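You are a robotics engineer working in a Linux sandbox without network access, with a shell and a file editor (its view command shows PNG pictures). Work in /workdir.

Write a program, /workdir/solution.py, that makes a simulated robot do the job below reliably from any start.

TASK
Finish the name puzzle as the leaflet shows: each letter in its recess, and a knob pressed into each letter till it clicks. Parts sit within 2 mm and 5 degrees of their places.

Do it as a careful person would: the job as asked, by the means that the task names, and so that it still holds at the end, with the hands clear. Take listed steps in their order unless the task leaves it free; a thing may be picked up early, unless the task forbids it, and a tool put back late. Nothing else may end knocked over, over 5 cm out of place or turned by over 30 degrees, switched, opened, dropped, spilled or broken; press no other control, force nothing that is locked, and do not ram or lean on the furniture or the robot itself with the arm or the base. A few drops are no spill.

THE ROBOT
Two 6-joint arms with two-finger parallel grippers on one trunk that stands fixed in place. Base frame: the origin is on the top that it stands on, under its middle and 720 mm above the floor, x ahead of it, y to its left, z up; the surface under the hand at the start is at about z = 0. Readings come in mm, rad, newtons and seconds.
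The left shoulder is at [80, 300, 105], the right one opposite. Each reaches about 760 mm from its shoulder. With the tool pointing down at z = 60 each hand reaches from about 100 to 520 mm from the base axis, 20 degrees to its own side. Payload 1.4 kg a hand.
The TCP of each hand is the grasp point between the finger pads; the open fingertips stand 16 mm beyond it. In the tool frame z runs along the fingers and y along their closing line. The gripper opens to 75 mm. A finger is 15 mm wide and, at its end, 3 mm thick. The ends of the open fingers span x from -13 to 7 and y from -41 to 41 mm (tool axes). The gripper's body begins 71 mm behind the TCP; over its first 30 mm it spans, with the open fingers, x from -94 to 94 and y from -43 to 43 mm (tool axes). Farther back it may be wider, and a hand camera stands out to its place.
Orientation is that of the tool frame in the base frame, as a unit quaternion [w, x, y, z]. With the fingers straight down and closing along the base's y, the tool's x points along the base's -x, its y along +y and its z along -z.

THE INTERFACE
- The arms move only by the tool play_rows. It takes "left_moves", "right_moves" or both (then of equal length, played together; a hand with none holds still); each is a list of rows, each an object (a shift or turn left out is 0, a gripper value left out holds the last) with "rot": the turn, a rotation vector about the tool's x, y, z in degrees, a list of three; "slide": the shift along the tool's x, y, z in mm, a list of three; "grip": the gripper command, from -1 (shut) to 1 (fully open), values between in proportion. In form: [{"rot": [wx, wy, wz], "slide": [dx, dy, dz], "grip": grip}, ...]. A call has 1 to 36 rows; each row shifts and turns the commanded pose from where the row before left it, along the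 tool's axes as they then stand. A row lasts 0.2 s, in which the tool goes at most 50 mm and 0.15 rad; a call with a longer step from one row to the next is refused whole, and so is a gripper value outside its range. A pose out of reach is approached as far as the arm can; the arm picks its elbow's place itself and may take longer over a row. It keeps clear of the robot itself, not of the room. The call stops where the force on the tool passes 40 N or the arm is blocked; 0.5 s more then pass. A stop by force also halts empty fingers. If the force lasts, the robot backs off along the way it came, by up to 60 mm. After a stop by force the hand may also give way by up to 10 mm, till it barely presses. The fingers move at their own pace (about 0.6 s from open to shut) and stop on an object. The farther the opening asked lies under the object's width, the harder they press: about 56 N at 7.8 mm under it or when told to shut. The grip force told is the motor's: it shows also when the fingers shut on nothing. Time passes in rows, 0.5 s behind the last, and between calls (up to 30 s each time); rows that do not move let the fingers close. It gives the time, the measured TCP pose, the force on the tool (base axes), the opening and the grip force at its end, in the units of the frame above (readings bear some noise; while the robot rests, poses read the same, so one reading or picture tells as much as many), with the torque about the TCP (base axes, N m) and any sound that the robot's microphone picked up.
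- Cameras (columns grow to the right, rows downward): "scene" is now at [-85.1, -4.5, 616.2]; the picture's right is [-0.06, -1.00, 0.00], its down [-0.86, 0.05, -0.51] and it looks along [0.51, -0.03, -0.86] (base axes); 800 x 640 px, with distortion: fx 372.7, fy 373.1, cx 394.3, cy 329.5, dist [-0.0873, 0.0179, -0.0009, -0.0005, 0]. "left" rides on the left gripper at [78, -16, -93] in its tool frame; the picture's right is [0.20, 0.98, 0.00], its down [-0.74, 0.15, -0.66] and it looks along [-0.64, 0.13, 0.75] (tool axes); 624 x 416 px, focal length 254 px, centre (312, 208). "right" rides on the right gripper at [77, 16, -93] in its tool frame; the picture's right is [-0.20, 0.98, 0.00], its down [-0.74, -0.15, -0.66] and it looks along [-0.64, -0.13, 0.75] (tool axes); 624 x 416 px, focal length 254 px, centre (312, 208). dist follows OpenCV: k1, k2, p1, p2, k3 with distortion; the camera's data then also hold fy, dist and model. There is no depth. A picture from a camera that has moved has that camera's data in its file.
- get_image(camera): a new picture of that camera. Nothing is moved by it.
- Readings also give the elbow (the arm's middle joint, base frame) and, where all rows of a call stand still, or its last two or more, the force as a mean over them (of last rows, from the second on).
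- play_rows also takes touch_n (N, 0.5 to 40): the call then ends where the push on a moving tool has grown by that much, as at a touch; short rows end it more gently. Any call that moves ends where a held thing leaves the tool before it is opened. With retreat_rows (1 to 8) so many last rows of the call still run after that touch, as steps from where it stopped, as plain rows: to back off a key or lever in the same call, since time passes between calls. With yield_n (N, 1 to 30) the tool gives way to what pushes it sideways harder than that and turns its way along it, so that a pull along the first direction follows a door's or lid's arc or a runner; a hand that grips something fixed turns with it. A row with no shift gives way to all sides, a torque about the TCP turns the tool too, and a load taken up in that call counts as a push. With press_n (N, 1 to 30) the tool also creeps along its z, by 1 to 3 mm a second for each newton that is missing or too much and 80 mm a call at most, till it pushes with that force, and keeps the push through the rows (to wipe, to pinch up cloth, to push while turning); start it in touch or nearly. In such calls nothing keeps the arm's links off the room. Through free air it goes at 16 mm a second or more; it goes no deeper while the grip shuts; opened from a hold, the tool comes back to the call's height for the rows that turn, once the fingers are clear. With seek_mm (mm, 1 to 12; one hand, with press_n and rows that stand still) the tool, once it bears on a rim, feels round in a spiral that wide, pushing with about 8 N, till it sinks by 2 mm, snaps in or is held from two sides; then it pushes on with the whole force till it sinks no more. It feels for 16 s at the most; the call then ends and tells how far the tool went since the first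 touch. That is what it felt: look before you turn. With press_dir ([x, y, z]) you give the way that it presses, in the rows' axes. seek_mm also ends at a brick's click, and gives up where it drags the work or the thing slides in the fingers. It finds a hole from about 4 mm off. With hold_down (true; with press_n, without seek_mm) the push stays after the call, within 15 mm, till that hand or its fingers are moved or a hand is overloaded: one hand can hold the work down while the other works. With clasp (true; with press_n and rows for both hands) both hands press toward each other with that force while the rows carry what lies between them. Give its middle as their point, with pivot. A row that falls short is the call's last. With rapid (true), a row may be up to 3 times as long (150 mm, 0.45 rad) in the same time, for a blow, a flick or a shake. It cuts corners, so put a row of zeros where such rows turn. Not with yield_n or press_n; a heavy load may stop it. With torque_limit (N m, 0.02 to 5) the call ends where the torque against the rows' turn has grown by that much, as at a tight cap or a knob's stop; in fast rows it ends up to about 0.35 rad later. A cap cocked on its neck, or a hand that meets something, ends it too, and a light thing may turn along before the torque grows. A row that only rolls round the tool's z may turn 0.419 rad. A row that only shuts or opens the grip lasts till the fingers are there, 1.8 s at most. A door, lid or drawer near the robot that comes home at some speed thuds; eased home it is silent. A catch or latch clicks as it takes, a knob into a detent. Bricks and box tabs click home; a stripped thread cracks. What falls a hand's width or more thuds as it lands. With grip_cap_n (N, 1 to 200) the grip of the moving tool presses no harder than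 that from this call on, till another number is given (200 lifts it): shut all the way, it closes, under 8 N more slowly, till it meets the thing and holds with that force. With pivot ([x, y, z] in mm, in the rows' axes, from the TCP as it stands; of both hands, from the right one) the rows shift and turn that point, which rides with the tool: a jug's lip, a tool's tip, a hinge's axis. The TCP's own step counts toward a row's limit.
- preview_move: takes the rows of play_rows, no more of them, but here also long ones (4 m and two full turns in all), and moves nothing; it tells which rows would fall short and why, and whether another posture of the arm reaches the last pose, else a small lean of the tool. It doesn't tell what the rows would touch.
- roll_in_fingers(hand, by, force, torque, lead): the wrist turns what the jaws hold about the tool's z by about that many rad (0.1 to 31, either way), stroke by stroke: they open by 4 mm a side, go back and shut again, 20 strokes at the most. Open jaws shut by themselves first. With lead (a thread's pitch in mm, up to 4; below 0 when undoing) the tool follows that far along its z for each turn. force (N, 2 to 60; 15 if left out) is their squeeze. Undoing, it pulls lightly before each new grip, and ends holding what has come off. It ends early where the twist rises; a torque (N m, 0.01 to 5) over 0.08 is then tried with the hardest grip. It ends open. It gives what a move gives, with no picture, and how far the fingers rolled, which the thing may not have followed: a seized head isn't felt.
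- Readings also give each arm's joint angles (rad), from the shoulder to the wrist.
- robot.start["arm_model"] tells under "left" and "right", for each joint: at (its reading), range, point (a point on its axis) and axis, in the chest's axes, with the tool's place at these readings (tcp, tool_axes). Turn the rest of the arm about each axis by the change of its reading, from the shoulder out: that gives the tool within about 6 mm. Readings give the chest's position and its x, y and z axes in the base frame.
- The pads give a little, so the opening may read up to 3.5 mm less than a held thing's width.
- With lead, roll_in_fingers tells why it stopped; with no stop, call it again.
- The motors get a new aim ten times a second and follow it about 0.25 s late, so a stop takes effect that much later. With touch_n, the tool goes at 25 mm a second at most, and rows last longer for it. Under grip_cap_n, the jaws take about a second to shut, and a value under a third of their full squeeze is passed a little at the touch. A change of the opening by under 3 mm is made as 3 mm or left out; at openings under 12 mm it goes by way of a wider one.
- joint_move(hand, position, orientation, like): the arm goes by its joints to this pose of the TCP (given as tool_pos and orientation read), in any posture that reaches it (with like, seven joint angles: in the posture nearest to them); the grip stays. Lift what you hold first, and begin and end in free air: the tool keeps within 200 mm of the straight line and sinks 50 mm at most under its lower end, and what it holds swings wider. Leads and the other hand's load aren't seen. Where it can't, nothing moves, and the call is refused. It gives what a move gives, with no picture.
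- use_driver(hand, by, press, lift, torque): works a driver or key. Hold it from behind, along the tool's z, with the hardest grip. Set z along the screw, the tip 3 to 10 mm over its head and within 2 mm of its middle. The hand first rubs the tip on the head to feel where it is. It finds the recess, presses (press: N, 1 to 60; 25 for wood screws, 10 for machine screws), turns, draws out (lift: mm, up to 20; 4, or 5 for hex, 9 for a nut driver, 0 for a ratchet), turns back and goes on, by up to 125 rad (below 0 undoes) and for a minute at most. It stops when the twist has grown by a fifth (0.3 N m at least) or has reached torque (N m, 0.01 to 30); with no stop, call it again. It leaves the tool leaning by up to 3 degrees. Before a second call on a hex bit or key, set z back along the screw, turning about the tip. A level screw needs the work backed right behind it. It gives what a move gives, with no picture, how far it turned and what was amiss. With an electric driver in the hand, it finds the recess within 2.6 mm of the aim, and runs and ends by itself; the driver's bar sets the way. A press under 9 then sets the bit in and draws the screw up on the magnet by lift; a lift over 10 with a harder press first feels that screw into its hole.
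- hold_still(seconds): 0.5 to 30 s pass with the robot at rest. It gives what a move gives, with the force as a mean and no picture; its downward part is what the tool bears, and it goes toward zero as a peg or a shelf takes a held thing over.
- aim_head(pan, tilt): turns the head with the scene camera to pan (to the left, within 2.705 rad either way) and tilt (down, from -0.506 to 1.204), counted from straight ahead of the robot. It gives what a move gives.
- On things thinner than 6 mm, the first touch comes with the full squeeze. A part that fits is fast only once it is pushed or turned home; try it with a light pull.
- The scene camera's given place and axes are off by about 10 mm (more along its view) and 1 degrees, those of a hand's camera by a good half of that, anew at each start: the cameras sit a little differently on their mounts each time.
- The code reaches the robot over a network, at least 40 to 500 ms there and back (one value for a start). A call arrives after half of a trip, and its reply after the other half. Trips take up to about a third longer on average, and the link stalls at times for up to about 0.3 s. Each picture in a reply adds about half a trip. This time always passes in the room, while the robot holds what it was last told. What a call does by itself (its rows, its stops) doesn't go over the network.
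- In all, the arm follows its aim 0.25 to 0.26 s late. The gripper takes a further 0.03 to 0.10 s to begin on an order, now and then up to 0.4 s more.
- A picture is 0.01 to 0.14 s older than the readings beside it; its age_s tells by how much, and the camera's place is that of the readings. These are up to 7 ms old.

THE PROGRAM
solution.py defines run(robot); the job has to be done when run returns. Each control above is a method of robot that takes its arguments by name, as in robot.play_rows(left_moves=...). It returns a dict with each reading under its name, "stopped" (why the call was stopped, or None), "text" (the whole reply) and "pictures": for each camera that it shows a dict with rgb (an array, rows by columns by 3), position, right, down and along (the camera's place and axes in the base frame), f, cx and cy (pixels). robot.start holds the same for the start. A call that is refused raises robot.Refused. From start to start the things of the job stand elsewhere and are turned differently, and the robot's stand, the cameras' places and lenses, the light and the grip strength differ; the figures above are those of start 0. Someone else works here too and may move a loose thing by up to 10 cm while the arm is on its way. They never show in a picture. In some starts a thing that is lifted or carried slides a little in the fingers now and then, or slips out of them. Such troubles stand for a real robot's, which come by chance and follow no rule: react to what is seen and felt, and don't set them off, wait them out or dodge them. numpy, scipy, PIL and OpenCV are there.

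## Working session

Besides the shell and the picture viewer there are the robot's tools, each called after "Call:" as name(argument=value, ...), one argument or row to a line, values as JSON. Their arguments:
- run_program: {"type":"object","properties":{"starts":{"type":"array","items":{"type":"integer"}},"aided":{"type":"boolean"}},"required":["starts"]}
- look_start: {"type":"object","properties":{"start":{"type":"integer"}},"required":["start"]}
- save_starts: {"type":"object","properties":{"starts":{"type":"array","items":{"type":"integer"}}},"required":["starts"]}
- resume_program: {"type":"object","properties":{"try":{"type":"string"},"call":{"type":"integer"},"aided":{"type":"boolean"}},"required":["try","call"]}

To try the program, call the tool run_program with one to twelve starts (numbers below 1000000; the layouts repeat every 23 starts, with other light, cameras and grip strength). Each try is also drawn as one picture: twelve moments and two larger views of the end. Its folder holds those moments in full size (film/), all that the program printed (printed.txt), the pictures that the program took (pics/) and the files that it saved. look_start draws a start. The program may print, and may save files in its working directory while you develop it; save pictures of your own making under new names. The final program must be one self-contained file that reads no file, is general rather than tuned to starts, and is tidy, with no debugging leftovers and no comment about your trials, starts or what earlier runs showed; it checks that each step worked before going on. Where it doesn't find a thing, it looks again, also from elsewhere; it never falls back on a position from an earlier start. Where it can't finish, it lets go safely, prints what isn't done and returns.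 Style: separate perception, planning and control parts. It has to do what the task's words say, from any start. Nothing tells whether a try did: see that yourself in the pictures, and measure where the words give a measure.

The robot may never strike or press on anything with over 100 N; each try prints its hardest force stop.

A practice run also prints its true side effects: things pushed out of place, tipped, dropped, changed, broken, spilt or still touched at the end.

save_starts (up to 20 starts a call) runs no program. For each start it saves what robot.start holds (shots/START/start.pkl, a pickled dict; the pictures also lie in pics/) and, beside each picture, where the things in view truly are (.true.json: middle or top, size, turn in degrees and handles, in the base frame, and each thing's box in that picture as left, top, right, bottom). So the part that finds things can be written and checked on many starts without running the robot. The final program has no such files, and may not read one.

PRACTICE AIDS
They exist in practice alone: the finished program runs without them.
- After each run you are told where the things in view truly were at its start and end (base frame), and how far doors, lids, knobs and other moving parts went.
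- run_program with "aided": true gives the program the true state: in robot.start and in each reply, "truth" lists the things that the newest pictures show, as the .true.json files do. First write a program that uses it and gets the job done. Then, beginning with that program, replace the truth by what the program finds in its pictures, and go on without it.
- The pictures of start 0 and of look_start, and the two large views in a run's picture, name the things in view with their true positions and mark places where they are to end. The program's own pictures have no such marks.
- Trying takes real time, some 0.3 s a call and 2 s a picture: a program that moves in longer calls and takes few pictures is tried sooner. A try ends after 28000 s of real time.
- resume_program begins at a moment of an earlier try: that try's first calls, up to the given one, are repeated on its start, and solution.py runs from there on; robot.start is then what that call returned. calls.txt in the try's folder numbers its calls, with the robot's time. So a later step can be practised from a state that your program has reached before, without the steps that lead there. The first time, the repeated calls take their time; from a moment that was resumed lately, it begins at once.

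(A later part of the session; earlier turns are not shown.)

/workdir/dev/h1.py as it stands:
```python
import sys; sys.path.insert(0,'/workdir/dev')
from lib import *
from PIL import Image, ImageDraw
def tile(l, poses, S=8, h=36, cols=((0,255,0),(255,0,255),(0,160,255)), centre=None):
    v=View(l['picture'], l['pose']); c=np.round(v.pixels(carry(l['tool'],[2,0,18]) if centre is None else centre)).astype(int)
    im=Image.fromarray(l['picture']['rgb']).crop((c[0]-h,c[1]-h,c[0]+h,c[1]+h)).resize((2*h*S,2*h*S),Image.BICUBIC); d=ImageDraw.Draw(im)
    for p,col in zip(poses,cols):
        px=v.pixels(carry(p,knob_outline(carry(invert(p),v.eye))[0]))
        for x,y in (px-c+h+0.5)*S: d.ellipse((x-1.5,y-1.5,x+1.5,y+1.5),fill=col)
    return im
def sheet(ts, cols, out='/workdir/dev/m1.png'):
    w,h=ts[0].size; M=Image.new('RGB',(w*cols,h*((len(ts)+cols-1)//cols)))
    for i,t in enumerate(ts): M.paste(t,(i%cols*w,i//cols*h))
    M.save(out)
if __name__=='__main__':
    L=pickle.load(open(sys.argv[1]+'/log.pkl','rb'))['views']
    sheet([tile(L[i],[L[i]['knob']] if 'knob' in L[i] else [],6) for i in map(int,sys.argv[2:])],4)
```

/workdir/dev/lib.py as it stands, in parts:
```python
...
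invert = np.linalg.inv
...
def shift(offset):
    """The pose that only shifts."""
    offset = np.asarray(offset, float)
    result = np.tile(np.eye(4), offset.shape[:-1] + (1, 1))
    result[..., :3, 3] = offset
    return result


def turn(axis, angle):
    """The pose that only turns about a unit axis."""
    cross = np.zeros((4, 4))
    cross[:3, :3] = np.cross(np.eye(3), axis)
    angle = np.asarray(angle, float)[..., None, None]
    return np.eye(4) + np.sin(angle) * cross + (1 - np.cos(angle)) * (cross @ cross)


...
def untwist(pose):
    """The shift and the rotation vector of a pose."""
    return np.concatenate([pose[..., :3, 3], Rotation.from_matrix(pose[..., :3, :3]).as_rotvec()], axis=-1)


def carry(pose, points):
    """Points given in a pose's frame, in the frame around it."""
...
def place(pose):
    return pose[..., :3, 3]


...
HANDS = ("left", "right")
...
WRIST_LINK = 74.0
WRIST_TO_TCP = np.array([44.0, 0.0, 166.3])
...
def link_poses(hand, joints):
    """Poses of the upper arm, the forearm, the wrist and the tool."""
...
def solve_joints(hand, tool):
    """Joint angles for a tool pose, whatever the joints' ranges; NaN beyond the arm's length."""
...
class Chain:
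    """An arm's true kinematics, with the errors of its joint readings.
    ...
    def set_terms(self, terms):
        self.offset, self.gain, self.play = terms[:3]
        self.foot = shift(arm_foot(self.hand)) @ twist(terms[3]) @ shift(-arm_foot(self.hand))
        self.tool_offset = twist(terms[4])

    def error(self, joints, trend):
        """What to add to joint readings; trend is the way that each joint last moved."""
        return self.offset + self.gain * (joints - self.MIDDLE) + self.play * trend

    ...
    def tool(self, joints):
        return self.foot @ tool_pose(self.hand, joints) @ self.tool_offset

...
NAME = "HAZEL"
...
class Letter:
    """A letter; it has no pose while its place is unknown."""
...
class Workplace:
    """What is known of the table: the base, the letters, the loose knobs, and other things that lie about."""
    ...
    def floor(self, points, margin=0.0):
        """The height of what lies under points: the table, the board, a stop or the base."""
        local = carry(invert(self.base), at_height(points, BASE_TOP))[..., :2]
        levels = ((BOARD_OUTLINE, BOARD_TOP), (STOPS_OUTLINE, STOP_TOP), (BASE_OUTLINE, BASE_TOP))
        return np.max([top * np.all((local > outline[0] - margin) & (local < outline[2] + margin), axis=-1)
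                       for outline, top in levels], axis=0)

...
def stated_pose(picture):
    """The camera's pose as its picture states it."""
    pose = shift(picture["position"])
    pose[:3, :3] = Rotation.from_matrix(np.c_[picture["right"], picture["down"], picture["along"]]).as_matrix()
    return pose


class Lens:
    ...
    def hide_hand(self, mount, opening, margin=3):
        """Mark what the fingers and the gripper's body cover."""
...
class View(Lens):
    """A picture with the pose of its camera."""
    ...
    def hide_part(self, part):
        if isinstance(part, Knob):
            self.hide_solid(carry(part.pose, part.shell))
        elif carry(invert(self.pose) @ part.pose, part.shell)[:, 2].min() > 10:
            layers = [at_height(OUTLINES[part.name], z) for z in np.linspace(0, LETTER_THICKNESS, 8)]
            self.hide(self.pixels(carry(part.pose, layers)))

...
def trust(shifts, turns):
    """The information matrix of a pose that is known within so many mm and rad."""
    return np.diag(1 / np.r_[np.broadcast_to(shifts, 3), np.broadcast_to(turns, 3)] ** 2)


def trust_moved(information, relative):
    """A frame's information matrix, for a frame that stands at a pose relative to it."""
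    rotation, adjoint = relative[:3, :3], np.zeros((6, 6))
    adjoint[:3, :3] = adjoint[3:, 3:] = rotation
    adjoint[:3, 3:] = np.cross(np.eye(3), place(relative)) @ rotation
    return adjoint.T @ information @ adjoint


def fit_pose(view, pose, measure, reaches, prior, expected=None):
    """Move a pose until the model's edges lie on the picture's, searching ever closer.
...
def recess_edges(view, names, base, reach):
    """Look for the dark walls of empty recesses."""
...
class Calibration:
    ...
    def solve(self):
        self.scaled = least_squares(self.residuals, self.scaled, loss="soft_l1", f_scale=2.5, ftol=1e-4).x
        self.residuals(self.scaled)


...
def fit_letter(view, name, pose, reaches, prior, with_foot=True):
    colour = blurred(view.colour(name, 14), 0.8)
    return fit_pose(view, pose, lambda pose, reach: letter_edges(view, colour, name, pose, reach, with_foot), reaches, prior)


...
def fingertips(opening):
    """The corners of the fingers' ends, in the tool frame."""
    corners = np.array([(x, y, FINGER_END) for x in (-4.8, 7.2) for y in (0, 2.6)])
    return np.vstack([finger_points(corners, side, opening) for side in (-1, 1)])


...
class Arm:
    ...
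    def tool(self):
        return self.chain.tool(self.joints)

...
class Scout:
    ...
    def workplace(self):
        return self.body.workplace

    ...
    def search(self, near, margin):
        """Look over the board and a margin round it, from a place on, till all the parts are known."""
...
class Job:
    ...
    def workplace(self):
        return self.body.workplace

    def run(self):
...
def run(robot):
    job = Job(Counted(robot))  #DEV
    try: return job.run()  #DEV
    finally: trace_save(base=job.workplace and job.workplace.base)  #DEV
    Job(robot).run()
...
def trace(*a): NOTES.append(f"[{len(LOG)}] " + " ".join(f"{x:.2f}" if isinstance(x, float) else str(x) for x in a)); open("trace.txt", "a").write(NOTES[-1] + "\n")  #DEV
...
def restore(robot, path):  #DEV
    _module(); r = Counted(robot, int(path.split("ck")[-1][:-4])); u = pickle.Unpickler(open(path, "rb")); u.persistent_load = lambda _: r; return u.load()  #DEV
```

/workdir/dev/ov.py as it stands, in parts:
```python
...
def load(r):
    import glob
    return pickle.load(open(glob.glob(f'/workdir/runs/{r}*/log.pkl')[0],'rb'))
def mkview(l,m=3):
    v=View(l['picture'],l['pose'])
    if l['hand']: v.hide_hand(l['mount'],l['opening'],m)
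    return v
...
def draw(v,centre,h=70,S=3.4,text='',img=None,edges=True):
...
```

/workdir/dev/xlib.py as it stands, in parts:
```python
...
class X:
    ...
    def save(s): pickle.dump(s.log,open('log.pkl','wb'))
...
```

```bash
cd /workdir; ls runs/023_start1/pics | head -8; cat runs/023_start1/pics/003_*.json; echo; grep -n "" runs/023_start1/calls.txt | sed -n '1,12p'; tail -32 runs/023_start1/calls.txt | cut -c1-200; cat dev/src/45_knobs.py
```

```text
000_left.json
000_left.png
000_right.json
000_right.png
000_scene.json
000_scene.png
008_scene.json
008_scene.png

1:1 0.9 s joint_move
2:2 5.8 s play_rows
3:3 6.7 s joint_move
4:4 11.7 s play_rows
5:5 13.1 s aim_head
6:6 13.3 s get_image
7:7 21.5 s play_rows
8:8 21.7 s get_image
9:9 25.4 s play_rows
10:10 25.6 s get_image
11:11 28.4 s play_rows
12:12 28.7 s get_image
1105 1772.1 s play_rows
1106 1773.3 s play_rows
1107 1774.2 s play_rows
1108 1775.2 s play_rows
1109 1776.1 s play_rows
1110 1777.0 s play_rows
1111 1778.0 s play_rows
1112 1778.9 s play_rows
1113 1779.8 s play_rows
1114 1780.7 s play_rows
1115 1781.6 s play_rows
1116 1782.5 s play_rows
1117 1783.5 s play_rows
1118 1784.4 s play_rows
1119 1785.3 s play_rows
1120 1786.2 s play_rows
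1121 1787.7 s play_rows
1122 1798.2 s play_rows
1123 1805.1 s play_rows
1124 1810.9 s play_rows
1125 1811.2 s get_image
1126 1819.5 s play_rows
1127 1828.6 s play_rows
1128 1835.9 s play_rows
1129 1836.2 s get_image
1130 1837.4 s play_rows
1131 1847.8 s play_rows
1132 1854.6 s play_rows
1133 1863.0 s play_rows
1134 1863.2 s get_image
1135 1866.6 s play_rows
1136 1874.8 s play_rows
# ======================================================================================
# Perception: knobs
# ======================================================================================


def knob_surface():
    """Rows (z, radius, slant of the normal) along a knob's profile, its rims included."""
    steps = np.diff(KNOB_PROFILE, axis=0)
    slants = np.arctan2(-steps[:, 1], steps[:, 0])
    rows = [(*(corner + share * step), slant) for corner, step, slant in zip(KNOB_PROFILE, steps, slants)
            for share in np.arange(0.2, length(step), 0.4) / length(step)]
    rims = zip(KNOB_PROFILE, np.r_[-np.pi / 2, slants], np.r_[slants, np.pi / 2])
    return np.array(rows + [(*corner, slant) for corner, first, last in rims for slant in np.arange(first, last, 0.02)])


KNOB_SURFACE = knob_surface()


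def knob_outline(eye):
    """Points, directions and normals of a knob's outline for an eye in its frame."""
    z, radius, slant = np.tile(KNOB_SURFACE, (2, 1)).T
    cosine = (radius - np.tan(slant) * (eye[2] - z)) / max(length(eye[:2]), 1e-6)
    around = np.arctan2(eye[1], eye[0]) + np.repeat([-1, 1], len(z) // 2) * np.arccos(np.clip(cosine, -1, 1))
    outward = np.c_[np.cos(around), np.sin(around)]
    points = at_height(outward * radius[:, None], z)[np.abs(cosine) < 1]
    normals = at_height(outward * np.cos(slant)[:, None], np.sin(slant))[np.abs(cosine) < 1]
    spaced = np.unique(np.round(points / 1.3) @ [1, 100, 10000], return_index=True)[1]
    points, normals = points[spaced], normals[spaced]
    sights = unit(eye - points)
    ray = (points + 0.4 * normals)[:, None] + np.arange(-24, 25, 1.5)[:, None] * sights[:, None]
    free = np.all(length(ray[..., :2]) > np.interp(ray[..., 2], *KNOB_PROFILE.T, left=0, right=0), axis=1)
    return points[free], np.cross(normals, sights)[free], normals[free]


def opponents(image):
    """A picture's brightness, and how much each pixel is warm and is green."""
    return np.log(image + 25) @ np.array([(1 / 3, 1.5, -0.75), (1 / 3, 0, 1.5), (1 / 3, -1.5, -0.75)], np.float32)


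def edge_field(image, floor):
    """The directions of edges, doubled, as vectors whose length is near 1 on a clear edge."""
    down, right = np.gradient(image, axis=(0, 1))
    energy = (down ** 2 + right ** 2).sum(2)
    doubled = np.dstack([(right ** 2 - down ** 2).sum(2), (2 * right * down).sum(2)])
    return (doubled / (0.6 * energy + 0.4 * blurred(energy, 2) + floor ** 2)[..., None]).astype(np.float32)


def sharp_edges(view):
    """The field of sharp edges, less the even grain of the wood."""
    channels = opponents(view.rgb)
    field = edge_field(blurred(channels, 0.8) - blurred(channels, 3), 0.02) * (view.hidden == 0)[..., None]
    return field - blurred(field, 8)


def doubled(normals):
    return np.c_[normals[:, 0] ** 2 - normals[:, 1] ** 2, 2 * normals.prod(1)]


def match_knob(view, field, poses, radius):
    """The best score of some knob poses, each slid within a radius, with that pose and its slide in pixels."""
    middle = carry(poses[0], KNOB_MIDDLE)
    reach, half = (int(size * view.scale(middle)) + 1 for size in (radius, 26))
    centre = np.round(view.pixels(middle)).astype(int)
    patch = cv2.warpAffine(field, np.c_[np.eye(2), reach + half - centre], (2 * (reach + half) + 1,) * 2)
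    matches = []
    for pose in poses:
        pixels, normals = view.edge_normals(pose, *knob_outline(carry(invert(pose), view.eye)))
        columns, rows = np.clip(np.round(pixels).astype(int) - centre + half, 0, 2 * half).T
        template = np.zeros((2 * half + 1, 2 * half + 1, 2), np.float32)
        np.add.at(template, (rows, columns), doubled(normals))
        _, total, _, corner = cv2.minMaxLoc(cv2.matchTemplate(patch, template, cv2.TM_CCORR))
        matches.append((total - 0.22 * len(pixels), total / len(pixels), pose, np.array(corner) - reach))
    return max(matches, key=lambda match: match[0])[1:]


def fit_knob(view, pose, reaches, prior, expected=None):
    """Fit a knob to the edges around it."""
    def measure(pose, reach):
        points, along, outward = knob_outline(carry(invert(pose), view.eye))
        keep = view.sees(carry(pose, points))
        pixels, normals = view.edge_normals(pose, points[keep], along[keep], outward[keep])
        across = slopes(view.smooth, pixels, normals, reach)
        offsets, peaks = strongest(np.hypot(length(across), 2 * (across[..., 0] - across[..., 2])))
        return Edges(points[keep], normals, offsets, peaks > 4, np.ones(keep.sum()))
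    return fit_pose(view, pose, measure, reaches, prior, expected)


def knob_agreement(view, field, pose):
    """The points of a knob's outline that are in sight, and how well the picture's edges follow each."""
    points, along, outward = knob_outline(carry(invert(pose), view.eye))
    pixels, normals = view.edge_normals(pose, points, along, outward)
    agreement = np.max([(lookup(field, pixels + step * normals) * doubled(normals)).sum(1) for step in (-0.6, 0, 0.6)], axis=0)
    return points[view.shows(pixels)], np.minimum(agreement, 1)[view.shows(pixels)]


def knob_likeness(view, field, pose):
    """How clearly a knob shows at a pose: it has edges on all sides and the colour of wood."""
    points, agreement = knob_agreement(view, field, pose)
    sideways = points @ np.cross(Z, carry(invert(pose), view.eye)) > 0
    quarters = 2 * (points[:, 2] > KNOB_MIDDLE[2] - 2) + sideways
    scores = np.sort([agreement[quarters == quarter].sum() / max((quarters == quarter).sum(), 4) for quarter in range(4)])
    red, green, blue = np.percentile(lookup(view.smooth, view.pixels(carry(pose, np.outer(np.arange(-3, 19), Z)))), 30, axis=0)
    wooden = red > 40 and 0.25 < blue / red < 0.93 and 0.2 < (green - blue) / (red - blue) < 0.95
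    return (scores.mean() + scores[:2].mean()) / 2 * wooden


def knob_spots(view, workplace, near, radius):
    """Places within a radius where edges of many directions lie close together, the likeliest first."""
    frame = shift(at_height(near, BOARD_TOP + 4))
    flat, seen = view.flattened(view.smooth, frame, (radius, radius))
    field = edge_field(blurred(opponents(flat), 1.2), 0.02) * cv2.erode(seen.astype(np.uint8), np.ones((5, 5)))[..., None]
    corners = blurred(length(field), 8) - length(blurred(field, 8))
    rows, columns = np.nonzero((corners == cv2.dilate(corners, np.ones((25, 25)))) & (corners > 0.05) & seen)
    spots = place(frame) + at_height(np.c_[columns, rows][np.argsort(-corners[rows, columns])] - radius, 0)
    steep = view.eye[2] - spots[:, 2] > 0.5 * length(view.eye - spots)
    return spots[steep & workplace.in_work_area(spots)]


def settled(view, pose, workplace):
    """A lying knob's pose, moved along the lines of sight till it rests on the floor, where that is even."""
    ends = carry(pose, np.outer([0, KNOB_SHOULDER], Z))
    floors = np.r_[workplace.floor(ends, -2), workplace.floor(ends, 2)]
    if np.ptp(floors) > 0:
        return pose
    head, shoulder = view.on_plane(view.pixels(ends), floors[0] + HEAD_RADIUS - [0, KNOB_SHOULDER * np.sin(KNOB_DROOP)])
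    return lying_knob(head, np.arctan2(*(shoulder - head)[1::-1]))


def find_standing_knob(view, field, mouth):
    """The knob that stands in a hole; its clarity is low if there is none."""
    pose = standing_knob(mouth)
    if not view.sees(carry(pose, Knob.shell)).all():
        return Knob(pose, 0.0)
    slide = match_knob(view, field, pose[None], 5)[2]
    ends = view.on_plane(view.pixels(place(pose)) + np.array([0 * slide, slide]), pose[2, 3])
    fit = fit_knob(view, shift(ends[1] - ends[0]) @ pose, (2, 2), trust((3, 3, 0.7), 0.01))
    return Knob(fit.pose, knob_likeness(view, field, fit.pose))


def find_knobs(view, workplace, near, radius, on_base=False):
    """The loose knobs that stand in the stands, or lie within a radius of a place."""
    field, found = sharp_edges(view), []
    standing = [find_standing_knob(view, field, mouth) for mouth in workplace.stands]
    if any(knob.clarity for knob in standing): trace("   stands", np.array([knob.clarity for knob in standing]))  #DEV
    kept = [knob for knob in standing if knob.clarity > 0.5]
    for knob in kept:
        view.hide_part(knob)
    view.hide_things(workplace, base_too=not on_base)
    field = sharp_edges(view)
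    for spot in knob_spots(view, workplace, near, radius)[:40 if on_base else 16]:
        middle = view.on_plane(view.pixels(spot), workplace.floor(spot) + HEAD_RADIUS - 0.8)
        score, pose, slide = match_knob(view, field, lying_knob(middle, np.arange(0, 360, 12) * DEG) @ shift(-KNOB_MIDDLE), 17)
        if score > 0.3:
            ends = view.on_plane(view.pixels(middle) + np.array([0 * slide, slide]), middle[2])
            fit = fit_knob(view, shift(ends[1] - ends[0]) @ pose, (3, 2, 2), trust((3, 5, 5), (0.3, 0.15, 0.01)))
            found.append(Knob(settled(view, fit.pose, workplace), knob_likeness(view, field, fit.pose)))
    for knob in sorted(found, key=lambda knob: -knob.clarity):
        if knob.clarity > 0.39 and all(length(knob.middle - other.middle) > 14 for other in kept):
            kept.append(knob)
    return kept


def find_knob_again(view, expected):
    """The pose of a knob that is still within some mm of where it was, at the same height; or None."""
    field = sharp_edges(view)
    slide = match_knob(view, field, expected[None], 5)[2]
    ends = view.on_plane(view.pixels(place(expected)) + np.array([0 * slide, slide]), expected[2, 3])
    prior = trust_moved(trust((3, 3, 0.3), (0.03, 0.03, 0.1)), shift(-place(expected)) @ expected) + trust(100, (1, 1, 0.01))
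    fit = fit_knob(view, shift(ends[1] - ends[0]) @ expected, (3, 2, 2), prior)
    agreement = knob_agreement(view, field, fit.pose)[1]
    trace("      again", agreement.mean(), len(agreement), fit.support)  #DEV
    return fit.pose if len(agreement) >= 20 and agreement.mean() > 0.36 else None


def find_held_knob(view, tool, expected):
    """The pose in the tool's frame of a knob between the fingers, however it has swung; or None."""
    field, head = sharp_edges(view), shift(place(expected) * [1, 0, 1])
    found = []
    for swings, radius, bonus in ((np.array([swing_of(expected)]), 1.5, 2), (np.arange(-12, 113, 4) * DEG, 4, 0)):
        _, pose, slide = match_knob(view, field, tool @ head @ turn(Y, swings), radius)
        slid = shift(view.pose[:3, :2] @ slide / view.scale(place(pose))) @ pose
        prior = trust_moved(trust((1.8, 0.7, 0.8), 1), turn(Y, swing_of(invert(tool) @ pose))) + trust(100, (0.08, 0.2, 0.01))
        fit = fit_knob(view, slid, (2, 2, 2), prior, pose)
        agreement = knob_agreement(view, field, fit.pose)[1]
        trace("      held", agreement.mean(), len(agreement), fit.support, place(invert(tool) @ fit.pose), swing_of(invert(tool) @ fit.pose) / DEG)  #DEV
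        found.append(((agreement - 0.3).sum() + bonus, agreement.mean(), invert(tool) @ fit.pose))
    _, clearness, held = max(found, key=lambda option: option[0])
    return held if clearness > 0.35 else None

cat: 'runs/023_start1/pics/003_*.json': No such file or directory
```

```bash
cd /workdir/dev; cat > n1.py <<'EOF'
# gather sightings of the base and floor touches from full runs
from ov import *
import glob, json, re, os
class R: 
    start=None; Refused=Exception
def job_of(d):
    cks=sorted(glob.glob(d+'/ck*.pkl'),key=lambda p:int(p.split('ck')[-1][:-4]))
    return lib.restore(R,cks[0])
def pic(p):
    j=json.load(open(p[:-4]+'.json')); j['rgb']=np.array(Image.open(p).convert('RGB')); return j
if __name__=='__main__':
  out={}
  for d in sys.argv[1:]:
    d='/workdir/runs/'+d
    job=job_of(d); L=pickle.load(open(d+'/log.pkl','rb')); notes=open(d+'/trace.txt').read()
    notes=re.findall(r'^\[\d+\] .*',notes,re.M)
    calls=[l.split() for l in open(d+'/calls.txt')]; tm={int(c[0]):float(c[1]) for c in calls}
    seated={}; cur=None
    for i,n in enumerate(notes):
        m=re.search(r'===== do_letter (\w)',n)
        if m: cur=m[1]
        if '=====' in n and not m: cur=None
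        if cur and re.search(r'\]\s+aim',n) and cur not in seated:
            seated[cur]=min([p['time'] for p in L['plays'] if p['note']>=i] or [1e9])-3
    base=job.workplace.base; S=[]; T=[]
    for arm in job.body.arms:
        plays=[p for p in L['plays'] if p['hand']==arm.hand]
        for p in sorted(glob.glob(f'{d}/pics/*_{arm.hand}.png')):
            k=int(os.path.basename(p).split('_')[0])
            if k==0: continue
            P=pic(p); q=solve_joints(arm.hand,stated_pose(P)@invert(arm.stated_mount))
            t=tm[k-1] if k-1 in tm else 0
            pl=min(plays,key=lambda x:np.abs(x['q']-q).max()+1e-5*abs(x['time']-t))
            if np.abs(pl['q']-q).max()>0.01: continue
            trend=np.tanh((pl['cmd']-q)/0.004); tool=arm.chain.tool(q+arm.chain.error(q,trend))
            v=View(P,tool@arm.camera_on_tool)
            lg=[l for l in L['views'] if l['hand']==arm.hand and np.allclose(l['picture']['position'],P['position'],atol=0.06)]
            op=lg[0]['opening'] if lg else 75
            v.hide_hand(arm.camera_on_tool,op)
            if lg and 'letter' in lg[0]: v.hide_part(Letter(*lg[0]['letter']))
            names=[n for n in NAME if seated.get(n,1e9)>pl['time']]
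            if len(names)<2: continue
            try: fit=fit_pose(v,base,lambda pose,reach: recess_edges(v,names,pose,reach),(8,5,3,2,2),trust(15,0.05))
            except Exception as e: continue
            if fit.support>0.75 and fit.count>=70:
                tob=invert(fit.pose)@tool
                S.append((arm.hand,q,trend,tob,trust_moved(fit.information,tob),k))
    for i,n in enumerate(notes):
        m=re.search(r'\]\s+touch (\S+) 5.00',n)
        if m:
            pl=[p for p in L['plays'] if p['note']<=i][-1]
            mv=[x for x in notes[:i] if '  move ' in x][-1].split()
            T.append((pl['hand'],pl['q'],np.tanh((pl['cmd']-pl['q'])/0.004),13+2*float(mv[5]),float(m[1]),pl['tool']))
    print(d,len(S),len(T),seated)
    out[d]=dict(S=S,T=T,base=base)
  pickle.dump(out,open('sight.pkl','wb'))
EOF
time python n1.py 021_start0 023_start1 023_start6 023_start12
```

```text
/workdir/runs/021_start0 26 7 {}
/workdir/runs/023_start1 36 6 {'H': 247.8, 'A': 347.4, 'Z': 741.3, 'E': 852.7, 'L': 993.5}
/workdir/runs/023_start6 26 5 {'H': 235.0, 'A': 375.1, 'E': 695.6, 'L': 861.3}
/workdir/runs/023_start12 25 11 {'H': 295.4, 'A': 423.1, 'Z': 512.8, 'E': 663.6, 'L': 786.9}
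real	0m11.203s
user	0m10.379s
sys	0m0.535s
```

```bash
cd /workdir/dev; cat > n2.py <<'EOF'
from ov import *
Dt=pickle.load(open('sight.pkl','rb'))
def moments(hand,q):
    up,fo,wr,to=link_poses(hand,q)
    pts=[(1.47,carry(up,132*Z)),(0.98,carry(fo,np.array([122,0,50.]))),(0.87,carry(wr,np.array([0,0,40.]))),(0.8,carry(to,np.array([-35,0,-105.])))]
    org=[place(up),place(fo),carry(wr,WRIST_LINK*Z),place(wr),carry(to,-WRIST_TO_TCP)]
    ax=[up[...,:3,1],fo[...,:3,1],wr[...,:3,1],wr[...,:3,0],-to[...,:3,2]]
    out=[0*q[...,0]]
    for j,(o,a) in enumerate(zip(org,ax)):
        t=sum(np.cross(p-o,-9.81e-3*m*Z) for m,p in pts[[0,1,2,3,3][j]:])
        out.append((t*a).sum(-1))
    return np.stack(out,-1)
MID=moments('left',Chain.MIDDLE); print(MID)
def make(d,flexspread,usual_flex,use_touch=True,tol=0.6):
    S,T,base0=Dt[d]['S'],Dt[d]['T'],Dt[d]['base']
    chains={h:Chain(h) for h in HANDS}; wp=Workplace(base0)
    data={}
    for h in HANDS:
        s=[x for x in S if x[0]==h]; t=[x for x in T if x[0]==h]
        W=np.array([np.linalg.cholesky(invert(2*invert(x[4]+trust(100,1))+invert(trust(0.45,0.0018)))).T for x in s])
        q=np.array([x[1] for x in s]); data[h]=(q,np.array([x[2] for x in s]),np.array([x[3] for x in s]),W,moments(h,q)-MID,t)
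    SP=np.r_[Chain.SPREAD.ravel(),flexspread]
    def res(x,detail=False):
        base=base0@shift([15*x[-3],15*x[-2],0])@turn(Z,0.04*x[-1]); e=[x]; te=[]
        for h,own in zip(HANDS,x[:-3].reshape(2,-1)*SP):
            own=own.reshape(6,6); c=chains[h]; c.set_terms(Chain.USUAL+own[:5]); fl=usual_flex+own[5]
            q,tr,tob,W,M,t=data[h]
            m=c.tool(q+c.error(q,tr)+fl*M)
            e.append((W@untwist(invert(base@tob)@m)[...,None]).ravel())
            for _,q,tr,op,left,tool in t:
                tips=carry(c.tool(q+c.error(q,tr)+fl*(moments(h,q)-MID)),fingertips(op))
                te.append((tips[:,2]-wp.floor(tips,0)).min())
        if detail: return np.concatenate(e[1:]),np.array(te),(x[:-3].reshape(2,-1)*SP).reshape(2,6,6)
        return np.concatenate(e+[np.array(te)/tol*use_touch])
    r=least_squares(res,np.zeros(75),loss='soft_l1',f_scale=2.5,ftol=1e-4)
    return r.cost,*res(r.x,True)
if __name__=='__main__':
  for name,fs,ut in (('no flex, no touch',np.zeros(6),False),('flex, no touch',np.array([0,3,3,10,10,10])*1e-3,False),('flex, touch',np.array([0,3,3,10,10,10])*1e-3,True)):
    print(name)
    for d in Dt:
        c,e,te,own=make(d,fs,np.zeros(6),ut)
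        print(d[-11:],round(c,1),'rms',e.std().round(2),'touch',te.round(1),'\n     flex',own[0,5]*1e3,own[1,5]*1e3, 'foot z',own[:,3,2],'tool z',own[:,4,2])
EOF
time python n2.py
```

```text
[ 0.    7.05  5.31 -0.01  0.    0.  ]
no flex, no touch
/021_start0 71.3 rms 0.94 touch [ 1.3  2.4  1.8  0.3 11.9  1.1  0.7] 
     flex [ 0.  0. -0. -0.  0. -0.] [-0. -0.  0. -0. -0. -0.] foot z [ 0.47 -0.57] tool z [ 0.37 -0.68]
/023_start1 65.0 rms 0.73 touch [ 1.8  1.4  1.5  7.5 10.3  6.2] 
     flex [ 0. -0.  0. -0.  0.  0.] [-0. -0. -0. -0.  0.  0.] foot z [-1.29 -2.85] tool z [-0.44 -0.06]
/023_start6 33.3 rms 0.56 touch [2.6 3.2 1.4 1.9 2.6] 
     flex [-0.  0. -0.  0.  0. -0.] [ 0. -0. -0.  0.  0.  0.] foot z [-2.25 -0.51] tool z [-0.24 -0.5 ]
023_start12 39.9 rms 0.61 touch [2.4 5.4 6.2 5.6 5.4 2.  2.1 2.9 3.1 1.3 1.7] 
     flex [-0. -0.  0. -0.  0.  0.] [ 0.  0.  0. -0.  0. -0.] foot z [-2.4   0.13] tool z [-1.68 -0.49]
flex, no touch
/021_start0 67.1 rms 0.91 touch [ 1.1  2.2  1.4  0.7 11.3  0.7  0.9] 
     flex [-0.    0.08 -1.4   2.33  2.24 -0.4 ] [0.   0.99 2.27 2.6  9.31 0.28] foot z [0.58 0.09] tool z [ 0.46 -0.3 ]
/023_start1 51.5 rms 0.66 touch [1.7 1.1 1.4 6.  8.8 4.8] 
     flex [ 0.    0.67 -1.47 12.13  6.15 -0.25] [-0.    0.5   1.51  8.6   4.83 -1.88] foot z [-0.68 -0.61] tool z [-0.08  0.43]
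/023_start6 23.6 rms 0.46 touch [2.  1.8 1.7 1.8 2.5] 
     flex [-0.    0.57 -0.09 11.24  9.83  0.98] [-0.    0.58  0.76  5.    9.51  0.32] foot z [-0.58 -0.71] tool z [ 0.19 -0.14]
023_start12 24.8 rms 0.49 touch [1.5 1.4 0.7 0.2 0.1 1.6 1.6 1.1 1.  1.2 1.2] 
     flex [ 0.    1.04  0.33 12.09 11.31 -1.56] [-0.    0.49  1.21 10.69  8.53 -0.36] foot z [0.05 0.03] tool z [-0.85  0.01]
flex, touch
/021_start0 106.1 rms 0.92 touch [ 0.5  0.4 -0.1  0.4  9.3 -1.1  0.5] 
     flex [ 0.   -0.03 -3.17  3.36  2.97 -0.29] [-0.    1.04  1.98  3.89 13.56  0.62] foot z [ 0.37 -0.15] tool z [ 0.59 -0.12]
/023_start1 79.3 rms 0.75 touch [ 1.   0.8  1.5  0.6  3.5 -0.4] 
     flex [ 0.    0.87 -1.1  12.15  5.53 -0.38] [-0.    1.46  3.66 10.71  9.64 -1.81] foot z [-0.74 -0.41] tool z [-0.02  0.11]
/023_start6 36.2 rms 0.55 touch [0.9 0.3 1.6 0.5 1.8] 
     flex [ 0.    0.92  0.96 11.89  9.58  0.33] [ 0.    0.59 -0.46  7.62  5.7   0.08] foot z [-0.77 -0.36] tool z [ 0.16 -0.08]
023_start12 30.4 rms 0.51 touch [ 0.5  0.6  0.2 -0.4 -0.5  0.6  0.8  0.   0.1  0.1  0.2] 
     flex [-0.    1.22 -0.29 11.82 14.54 -1.54] [ 0.    0.19  0.34 13.52  9.02 -0.39] foot z [-0.56 -0.24] tool z [-0.56  0.09]
real	0m48.083s
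user	0m59.815s
sys	0m0.040s
```

```bash
cd /workdir/dev; cat > n3.py <<'EOF'
from n2 import *
from scipy.sparse import lil_matrix
runs=list(Dt)
data={}
for d in runs:
    S,T=Dt[d]['S'],Dt[d]['T']
    for h in HANDS:
        s=[x for x in S if x[0]==h]; t=[x for x in T if x[0]==h and not ('021' in d and x[4]>9)]
        W=np.array([np.linalg.cholesky(invert(2*invert(x[4]+trust(100,1))+invert(trust(0.45,0.0018)))).T for x in s])
        q=np.array([x[1] for x in s]); data[d,h]=(q,np.array([x[2] for x in s]),np.array([x[3] for x in s]),W,moments(h,q),t)
def fit(spread_flex,use_tanh,tau0=0.15):
    SP=np.r_[Chain.SPREAD.ravel(),spread_flex]
    G=np.r_[np.array([0,3,3,15,15,15])*1e-3, np.array([0,0,0,5,5,5])*1e-3*use_tanh, 2.0, np.full(6,1e-3), (3,0,2,0,0.01,0),(1,0,1,0,0.003,0), np.full(6,0.002)]
    def run_res(d,x,g,detail=False):
        base0=Dt[d]['base']; wp=Workplace(base0)
        base=base0@shift([15*x[-3],15*x[-2],g[12]])@turn(Z,0.04*x[-1]); e=[x]; te=[]
        for h,own in zip(HANDS,x[:-3].reshape(2,-1)*SP):
            own=own.reshape(6,6); c=Chain(h); U=Chain.USUAL.copy(); U[2]+=g[13:19]; U[3]+=g[19:25]; U[4]+=g[25:31]; U[1]+=g[31:37]
            c.set_terms(U+own[:5]); fl=g[:6]+own[5]
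            f=lambda q,tr,M: c.tool(q+c.error(q,tr)+fl*(M-MID)+g[6:12]*np.tanh(M/tau0))
            q,tr,tob,W,M,t=data[d,h]
            e.append((W@untwist(invert(base@tob)@f(q,tr,M))[...,None]).ravel())
            if t:
                q=np.array([x[1] for x in t]); tools=f(q,np.array([x[2] for x in t]),moments(h,q))
                for tl,x_ in zip(tools,t):
                    tips=carry(tl,fingertips(x_[3])); te.append((tips[:,2]-wp.floor(carry(x_[5],fingertips(x_[3])),0)).min())
        if detail: return np.concatenate(e[1:]),np.array(te)
        return np.concatenate(e+[np.array(te)/0.7])
    xs={d:np.zeros(75) for d in runs}; g=np.zeros(len(G))
    for it in range(5):
        H=np.eye(len(G)); b=-g.copy(); keep={}; cost=g@g
        for d in runs:
            r0=run_res(d,xs[d],g*G); w=(1+(r0/2.5)**2)**-0.25
            J=np.array([run_res(d,xs[d]+1e-4*e,g*G)-r0 for e in np.eye(75)]).T/1e-4*w[:,None]
            K=np.array([run_res(d,xs[d],(g+1e-4*e)*G)-r0 for e in np.eye(len(G))]).T/1e-4*w[:,None]
            r=r0*w; A=np.linalg.inv(J.T@J); keep[d]=(A,J,K,r); cost+=(2*6.25*(np.sqrt(1+(r0/2.5)**2)-1)).sum()
            H+=K.T@K-K.T@J@A@J.T@K; b+=-K.T@r+K.T@J@A@J.T@r
        dg=np.linalg.solve(H,b); g=g+dg
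        for d,(A,J,K,r) in keep.items(): xs[d]=xs[d]-A@J.T@(r+K@dg)
    sd=np.sqrt(np.diag(np.linalg.inv(H)))*G; p=g*G
    print('cost',round(cost/2,1),'flex',p[:6]*1e3,'+-',sd[:6]*1e3,'tanh',p[6:12]*1e3,'dz',p[12].round(2),'+-',sd[12].round(2))
    print(' play',(Chain.USUAL[2]+p[13:19])*1e3,'foot',(Chain.USUAL[3]+p[19:25])*[1,1,1,1e3,1e3,1e3],'tool',(Chain.USUAL[4]+p[25:31])*[1,1,1,1e3,1e3,1e3],'gain',p[31:37]*1e3)
    for d in runs:
        e,te=run_res(d,xs[d],p,True); print('  ',d[-11:],e.std().round(2),te.round(1))
fit(np.array([0,.2,.2,1,1,1])*1e-3,0)
fit(np.array([0,.2,.2,1,1,1])*1e-3,1)
EOF
time python n3.py
```

```text
[ 0.    7.05  5.31 -0.01  0.    0.  ]
cost 180.7 flex [ 0.    0.74  1.2   9.6  16.49 -3.26] +- [ 0.    0.32  0.86  1.66  4.88 12.36] tanh [0. 0. 0. 0. 0. 0.] dz -1.64 +- 0.24
 play [-2.99 -0.69 -0.51 -0.63 -0.37 -0.95] foot [  2.02   0.    -2.36   0.   -13.49   0.  ] tool [-1.05  0.   -1.33  0.   -1.81  0.  ] gain [-0.29  0.22  0.09  0.03  0.86 -0.04]
   /021_start0 0.93 [-0.   0.3 -0.2 -0.5 -0.5 -0.5]
   /023_start1 0.71 [-0.2 -0.  -0.1  0.7  3.6 -0.4]
   /023_start6 0.46 [ 0.2 -0.1  0.1 -0.   0.4]
   023_start12 0.49 [ 0.1  0.6  0.3 -0.3 -0.4  0.  -0.  -0.1 -0.1 -0.1 -0.2]
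cost 171.1 flex [ 0.    0.74  1.15  4.65 -2.47 -1.68] +- [ 0.    0.32  0.86  2.52  7.16 14.03] tanh [ 0.    0.    0.    1.94  5.13 -1.25] dz -1.63 +- 0.24
 play [-2.93 -0.66 -0.47 -0.6  -0.42 -0.93] foot [  2.02   0.    -2.25   0.   -13.36   0.  ] tool [-1.02  0.   -1.36  0.   -1.69  0.  ] gain [-0.49  0.26  0.18  0.11  0.99 -0.07]
   /021_start0 0.92 [-0.1  0.2 -0.1 -0.6 -0.5 -0.6]
   /023_start1 0.66 [-0.2 -0.1  0.   0.6  3.5 -0.3]
   /023_start6 0.43 [ 0.1 -0.1  0.2  0.1  0.4]
   023_start12 0.5 [ 0.   0.5  0.3 -0.3 -0.4  0.   0.1 -0.1 -0.1 -0.1 -0.1]
real	0m13.728s
user	0m17.609s
sys	0m0.043s
```

```bash
cd /workdir/dev; cat > n4.py <<'EOF'
import subprocess,sys,re
src=open('n1.py').read()
for rim,dz in ((0.95,0),(0.95,-1.6),(0.45,0),(0.2,0),(0.6,-0.8)):
    s=src.replace("if __name__",f"""lib.RECESS_RIM={rim}
_rw=lib.recess_walls
def rw(n,e):
    r=_rw(n,e); r[:2,:,2]+={dz}; return r
lib.recess_walls=rw
SUP=[]
if __name__""").replace("tob=invert(fit.pose)@tool","tob=invert(fit.pose)@tool; e_=LAST['e']; SUP.append((fit.support,np.sqrt(np.mean(np.minimum(e_.offsets[e_.found]**2,1)))))").replace("print(d,len(S),len(T),seated)","").replace("fit=fit_pose(","fit=lib.fit_pose(")+"  print(len(SUP),np.mean(SUP,0)*100)\n"
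    open('n1b.py','w').write(s)
    print(rim,dz,subprocess.run('python n1b.py 021_start0 023_start1 023_start6 023_start12',shell=True,capture_output=True,text=True).stdout.strip())
    t=open('n3.py').read().replace("fit(np.array([0,.2,.2,1,1,1])*1e-3,0)\n","")
    open('n3b.py','w').write(t)
    print(subprocess.run('python n3b.py',shell=True,capture_output=True,text=True).stdout.split('\n',1)[1])
EOF
time python n4.py
```

```text
0.95 0 113 [99.28 12.36]
cost 171.1 flex [ 0.    0.74  1.15  4.65 -2.47 -1.68] +- [ 0.    0.32  0.86  2.52  7.16 14.03] tanh [ 0.    0.    0.    1.94  5.13 -1.25] dz -1.63 +- 0.24
 play [-2.93 -0.66 -0.47 -0.6  -0.42 -0.93] foot [  2.02   0.    -2.25   0.   -13.36   0.  ] tool [-1.02  0.   -1.36  0.   -1.69  0.  ] gain [-0.49  0.26  0.18  0.11  0.99 -0.07]
   /021_start0 0.92 [-0.1  0.2 -0.1 -0.6 -0.5 -0.6]
   /023_start1 0.66 [-0.2 -0.1  0.   0.6  3.5 -0.3]
   /023_start6 0.43 [ 0.1 -0.1  0.2  0.1  0.4]
   023_start12 0.5 [ 0.   0.5  0.3 -0.3 -0.4  0.   0.1 -0.1 -0.1 -0.1 -0.1]

0.95 -1.6 113 [99.33 12.36]
cost 170.6 flex [ 0.    0.74  1.16  4.54 -2.67 -1.71] +- [ 0.    0.32  0.86  2.52  7.16 14.03] tanh [ 0.    0.    0.    1.95  5.15 -1.28] dz -0.06 +- 0.24
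 play [-2.92 -0.67 -0.47 -0.59 -0.42 -0.92] foot [  2.02   0.    -2.29   0.   -13.32   0.  ] tool [-1.02  0.   -1.38  0.   -1.69  0.  ] gain [-0.49  0.23  0.16  0.11  0.99 -0.08]
   /021_start0 0.91 [-0.1  0.2 -0.1 -0.6 -0.5 -0.6]
   /023_start1 0.66 [-0.2 -0.1  0.   0.6  3.5 -0.4]
   /023_start6 0.43 [ 0.1 -0.1  0.2  0.1  0.4]
   023_start12 0.5 [-0.   0.5  0.3 -0.3 -0.4  0.   0.1 -0.1 -0.1 -0.1 -0.1]

0.45 0 110 [98.94 17.02]
cost 244.0 flex [ 0.    0.99  1.24  4.55 -0.21  3.47] +- [ 0.    0.32  0.88  2.58  7.24 14.04] tanh [0.   0.   0.   1.42 4.5  2.55] dz -0.3 +- 0.25
 play [-2.86 -0.47 -0.27 -0.39 -0.28 -0.63] foot [  2.03   0.    -3.     0.   -15.37   0.  ] tool [-0.88  0.   -1.76  0.   -2.62  0.  ] gain [-0.29 -0.27  0.66  0.68  0.92 -0.11]
   /021_start0 1.11 [-0.1 -0.1  0.  -0.4 -0.7 -0.4]
   /023_start1 0.87 [-0.3 -0.2  0.5  0.6  3.5 -0.3]
   /023_start6 0.61 [ 0.1 -0.1  0.2  0.1  0.7]
   023_start12 0.58 [ 0.1  0.3  0.2 -0.3 -0.5 -0.2 -0.2 -0.3  0.1 -0.  -0.1]

0.2 0 110 [97.62 21.18]
cost 374.8 flex [ 0.    1.04  0.76  5.54 -0.7   4.63] +- [ 0.    0.32  0.89  2.6   7.28 14.05] tanh [0.   0.   0.   1.05 4.31 3.42] dz 0.52 +- 0.25
 play [-2.9  -0.25 -0.07 -0.21 -0.31 -0.49] foot [  1.98   0.    -3.29   0.   -15.8    0.  ] tool [-0.87  0.   -1.98  0.   -2.63  0.  ] gain [-0.4  -0.14  1.19  0.93  0.92 -0.08]
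   /021_start0 1.56 [-0.8 -0.1 -0.3 -0.2 -0.7 -0.3]
   /023_start1 1.05 [-0.5 -0.2  0.8  0.6  3.5 -0.2]
   /023_start6 0.84 [ 0.1 -0.   0.3  0.   0.9]
   023_start12 0.79 [ 0.2  0.3  0.2 -0.3 -0.5 -0.2 -0.2 -0.3  0.2  0.1 -0.1]

0.6 -0.8 113 [99.11 15.04]
cost 242.8 flex [ 0.    0.87  0.81  4.89 -1.9   1.32] +- [ 0.    0.32  0.86  2.51  7.18 14.03] tanh [0.   0.   0.   1.73 4.88 0.97] dz 0.2 +- 0.24
 play [-2.93 -0.4  -0.2  -0.38 -0.39 -0.71] foot [  1.98   0.    -2.64   0.   -14.25   0.  ] tool [-0.95  0.   -1.62  0.   -2.06  0.  ] gain [-0.42 -0.02  0.61  0.59  1.11 -0.06]
   /021_start0 1.35 [-0.8 -0.  -0.3 -0.4 -0.6 -0.4]
   /023_start1 0.77 [-0.1 -0.2  0.3  0.6  3.5 -0.3]
   /023_start6 0.57 [0.2 0.  0.3 0.1 0.6]
   023_start12 0.49 [ 0.1  0.4  0.2 -0.3 -0.4 -0.1 -0.  -0.2  0.1 -0.1 -0.1]

real	1m41.413s
user	1m50.154s
sys	0m2.350s
```

```bash
cd /workdir/dev; cat > n5.py <<'EOF'
from ov import *
L=load('023_start1')['views']
ims=[]
for k in (16,18,19,20,22,29):
    l=L[k]; v=mkview(l); n,p=l['letter']
    f=fit_letter(v,n,p,(2,),trust(0.001,0.0001))
    ims.append(draw(v,carry(p,7*Z),85,2.8,f'{k} {f.support:.2f}'))
sheet(ims,3).save('m1.png') if sheet.__code__.co_argcount==2 else print(sheet.__code__.co_varnames)
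EOF
grep -n "def sheet" -A6 h1.py; python n5.py
```

```text
11:def sheet(ts, cols, out='/workdir/dev/m1.png'):
12-    w,h=ts[0].size; M=Image.new('RGB',(w*cols,h*((len(ts)+cols-1)//cols)))
13-    for i,t in enumerate(ts): M.paste(t,(i%cols*w,i//cols*h))
14-    M.save(out)
15-if __name__=='__main__':
16-    L=pickle.load(open(sys.argv[1]+'/log.pkl','rb'))['views']
17-    sheet([tile(L[i],[L[i]['knob']] if 'knob' in L[i] else [],6) for i in map(int,sys.argv[2:])],4)
('ts', 'cols', 'out', 'w', 'h', 'M', 'i', 't')
```

```bash
cd /workdir/dev; sed -i 's/^sheet(ims,3).*/sheet(ims,3)/' n5.py; python n5.py
```

```text
(no output)
```

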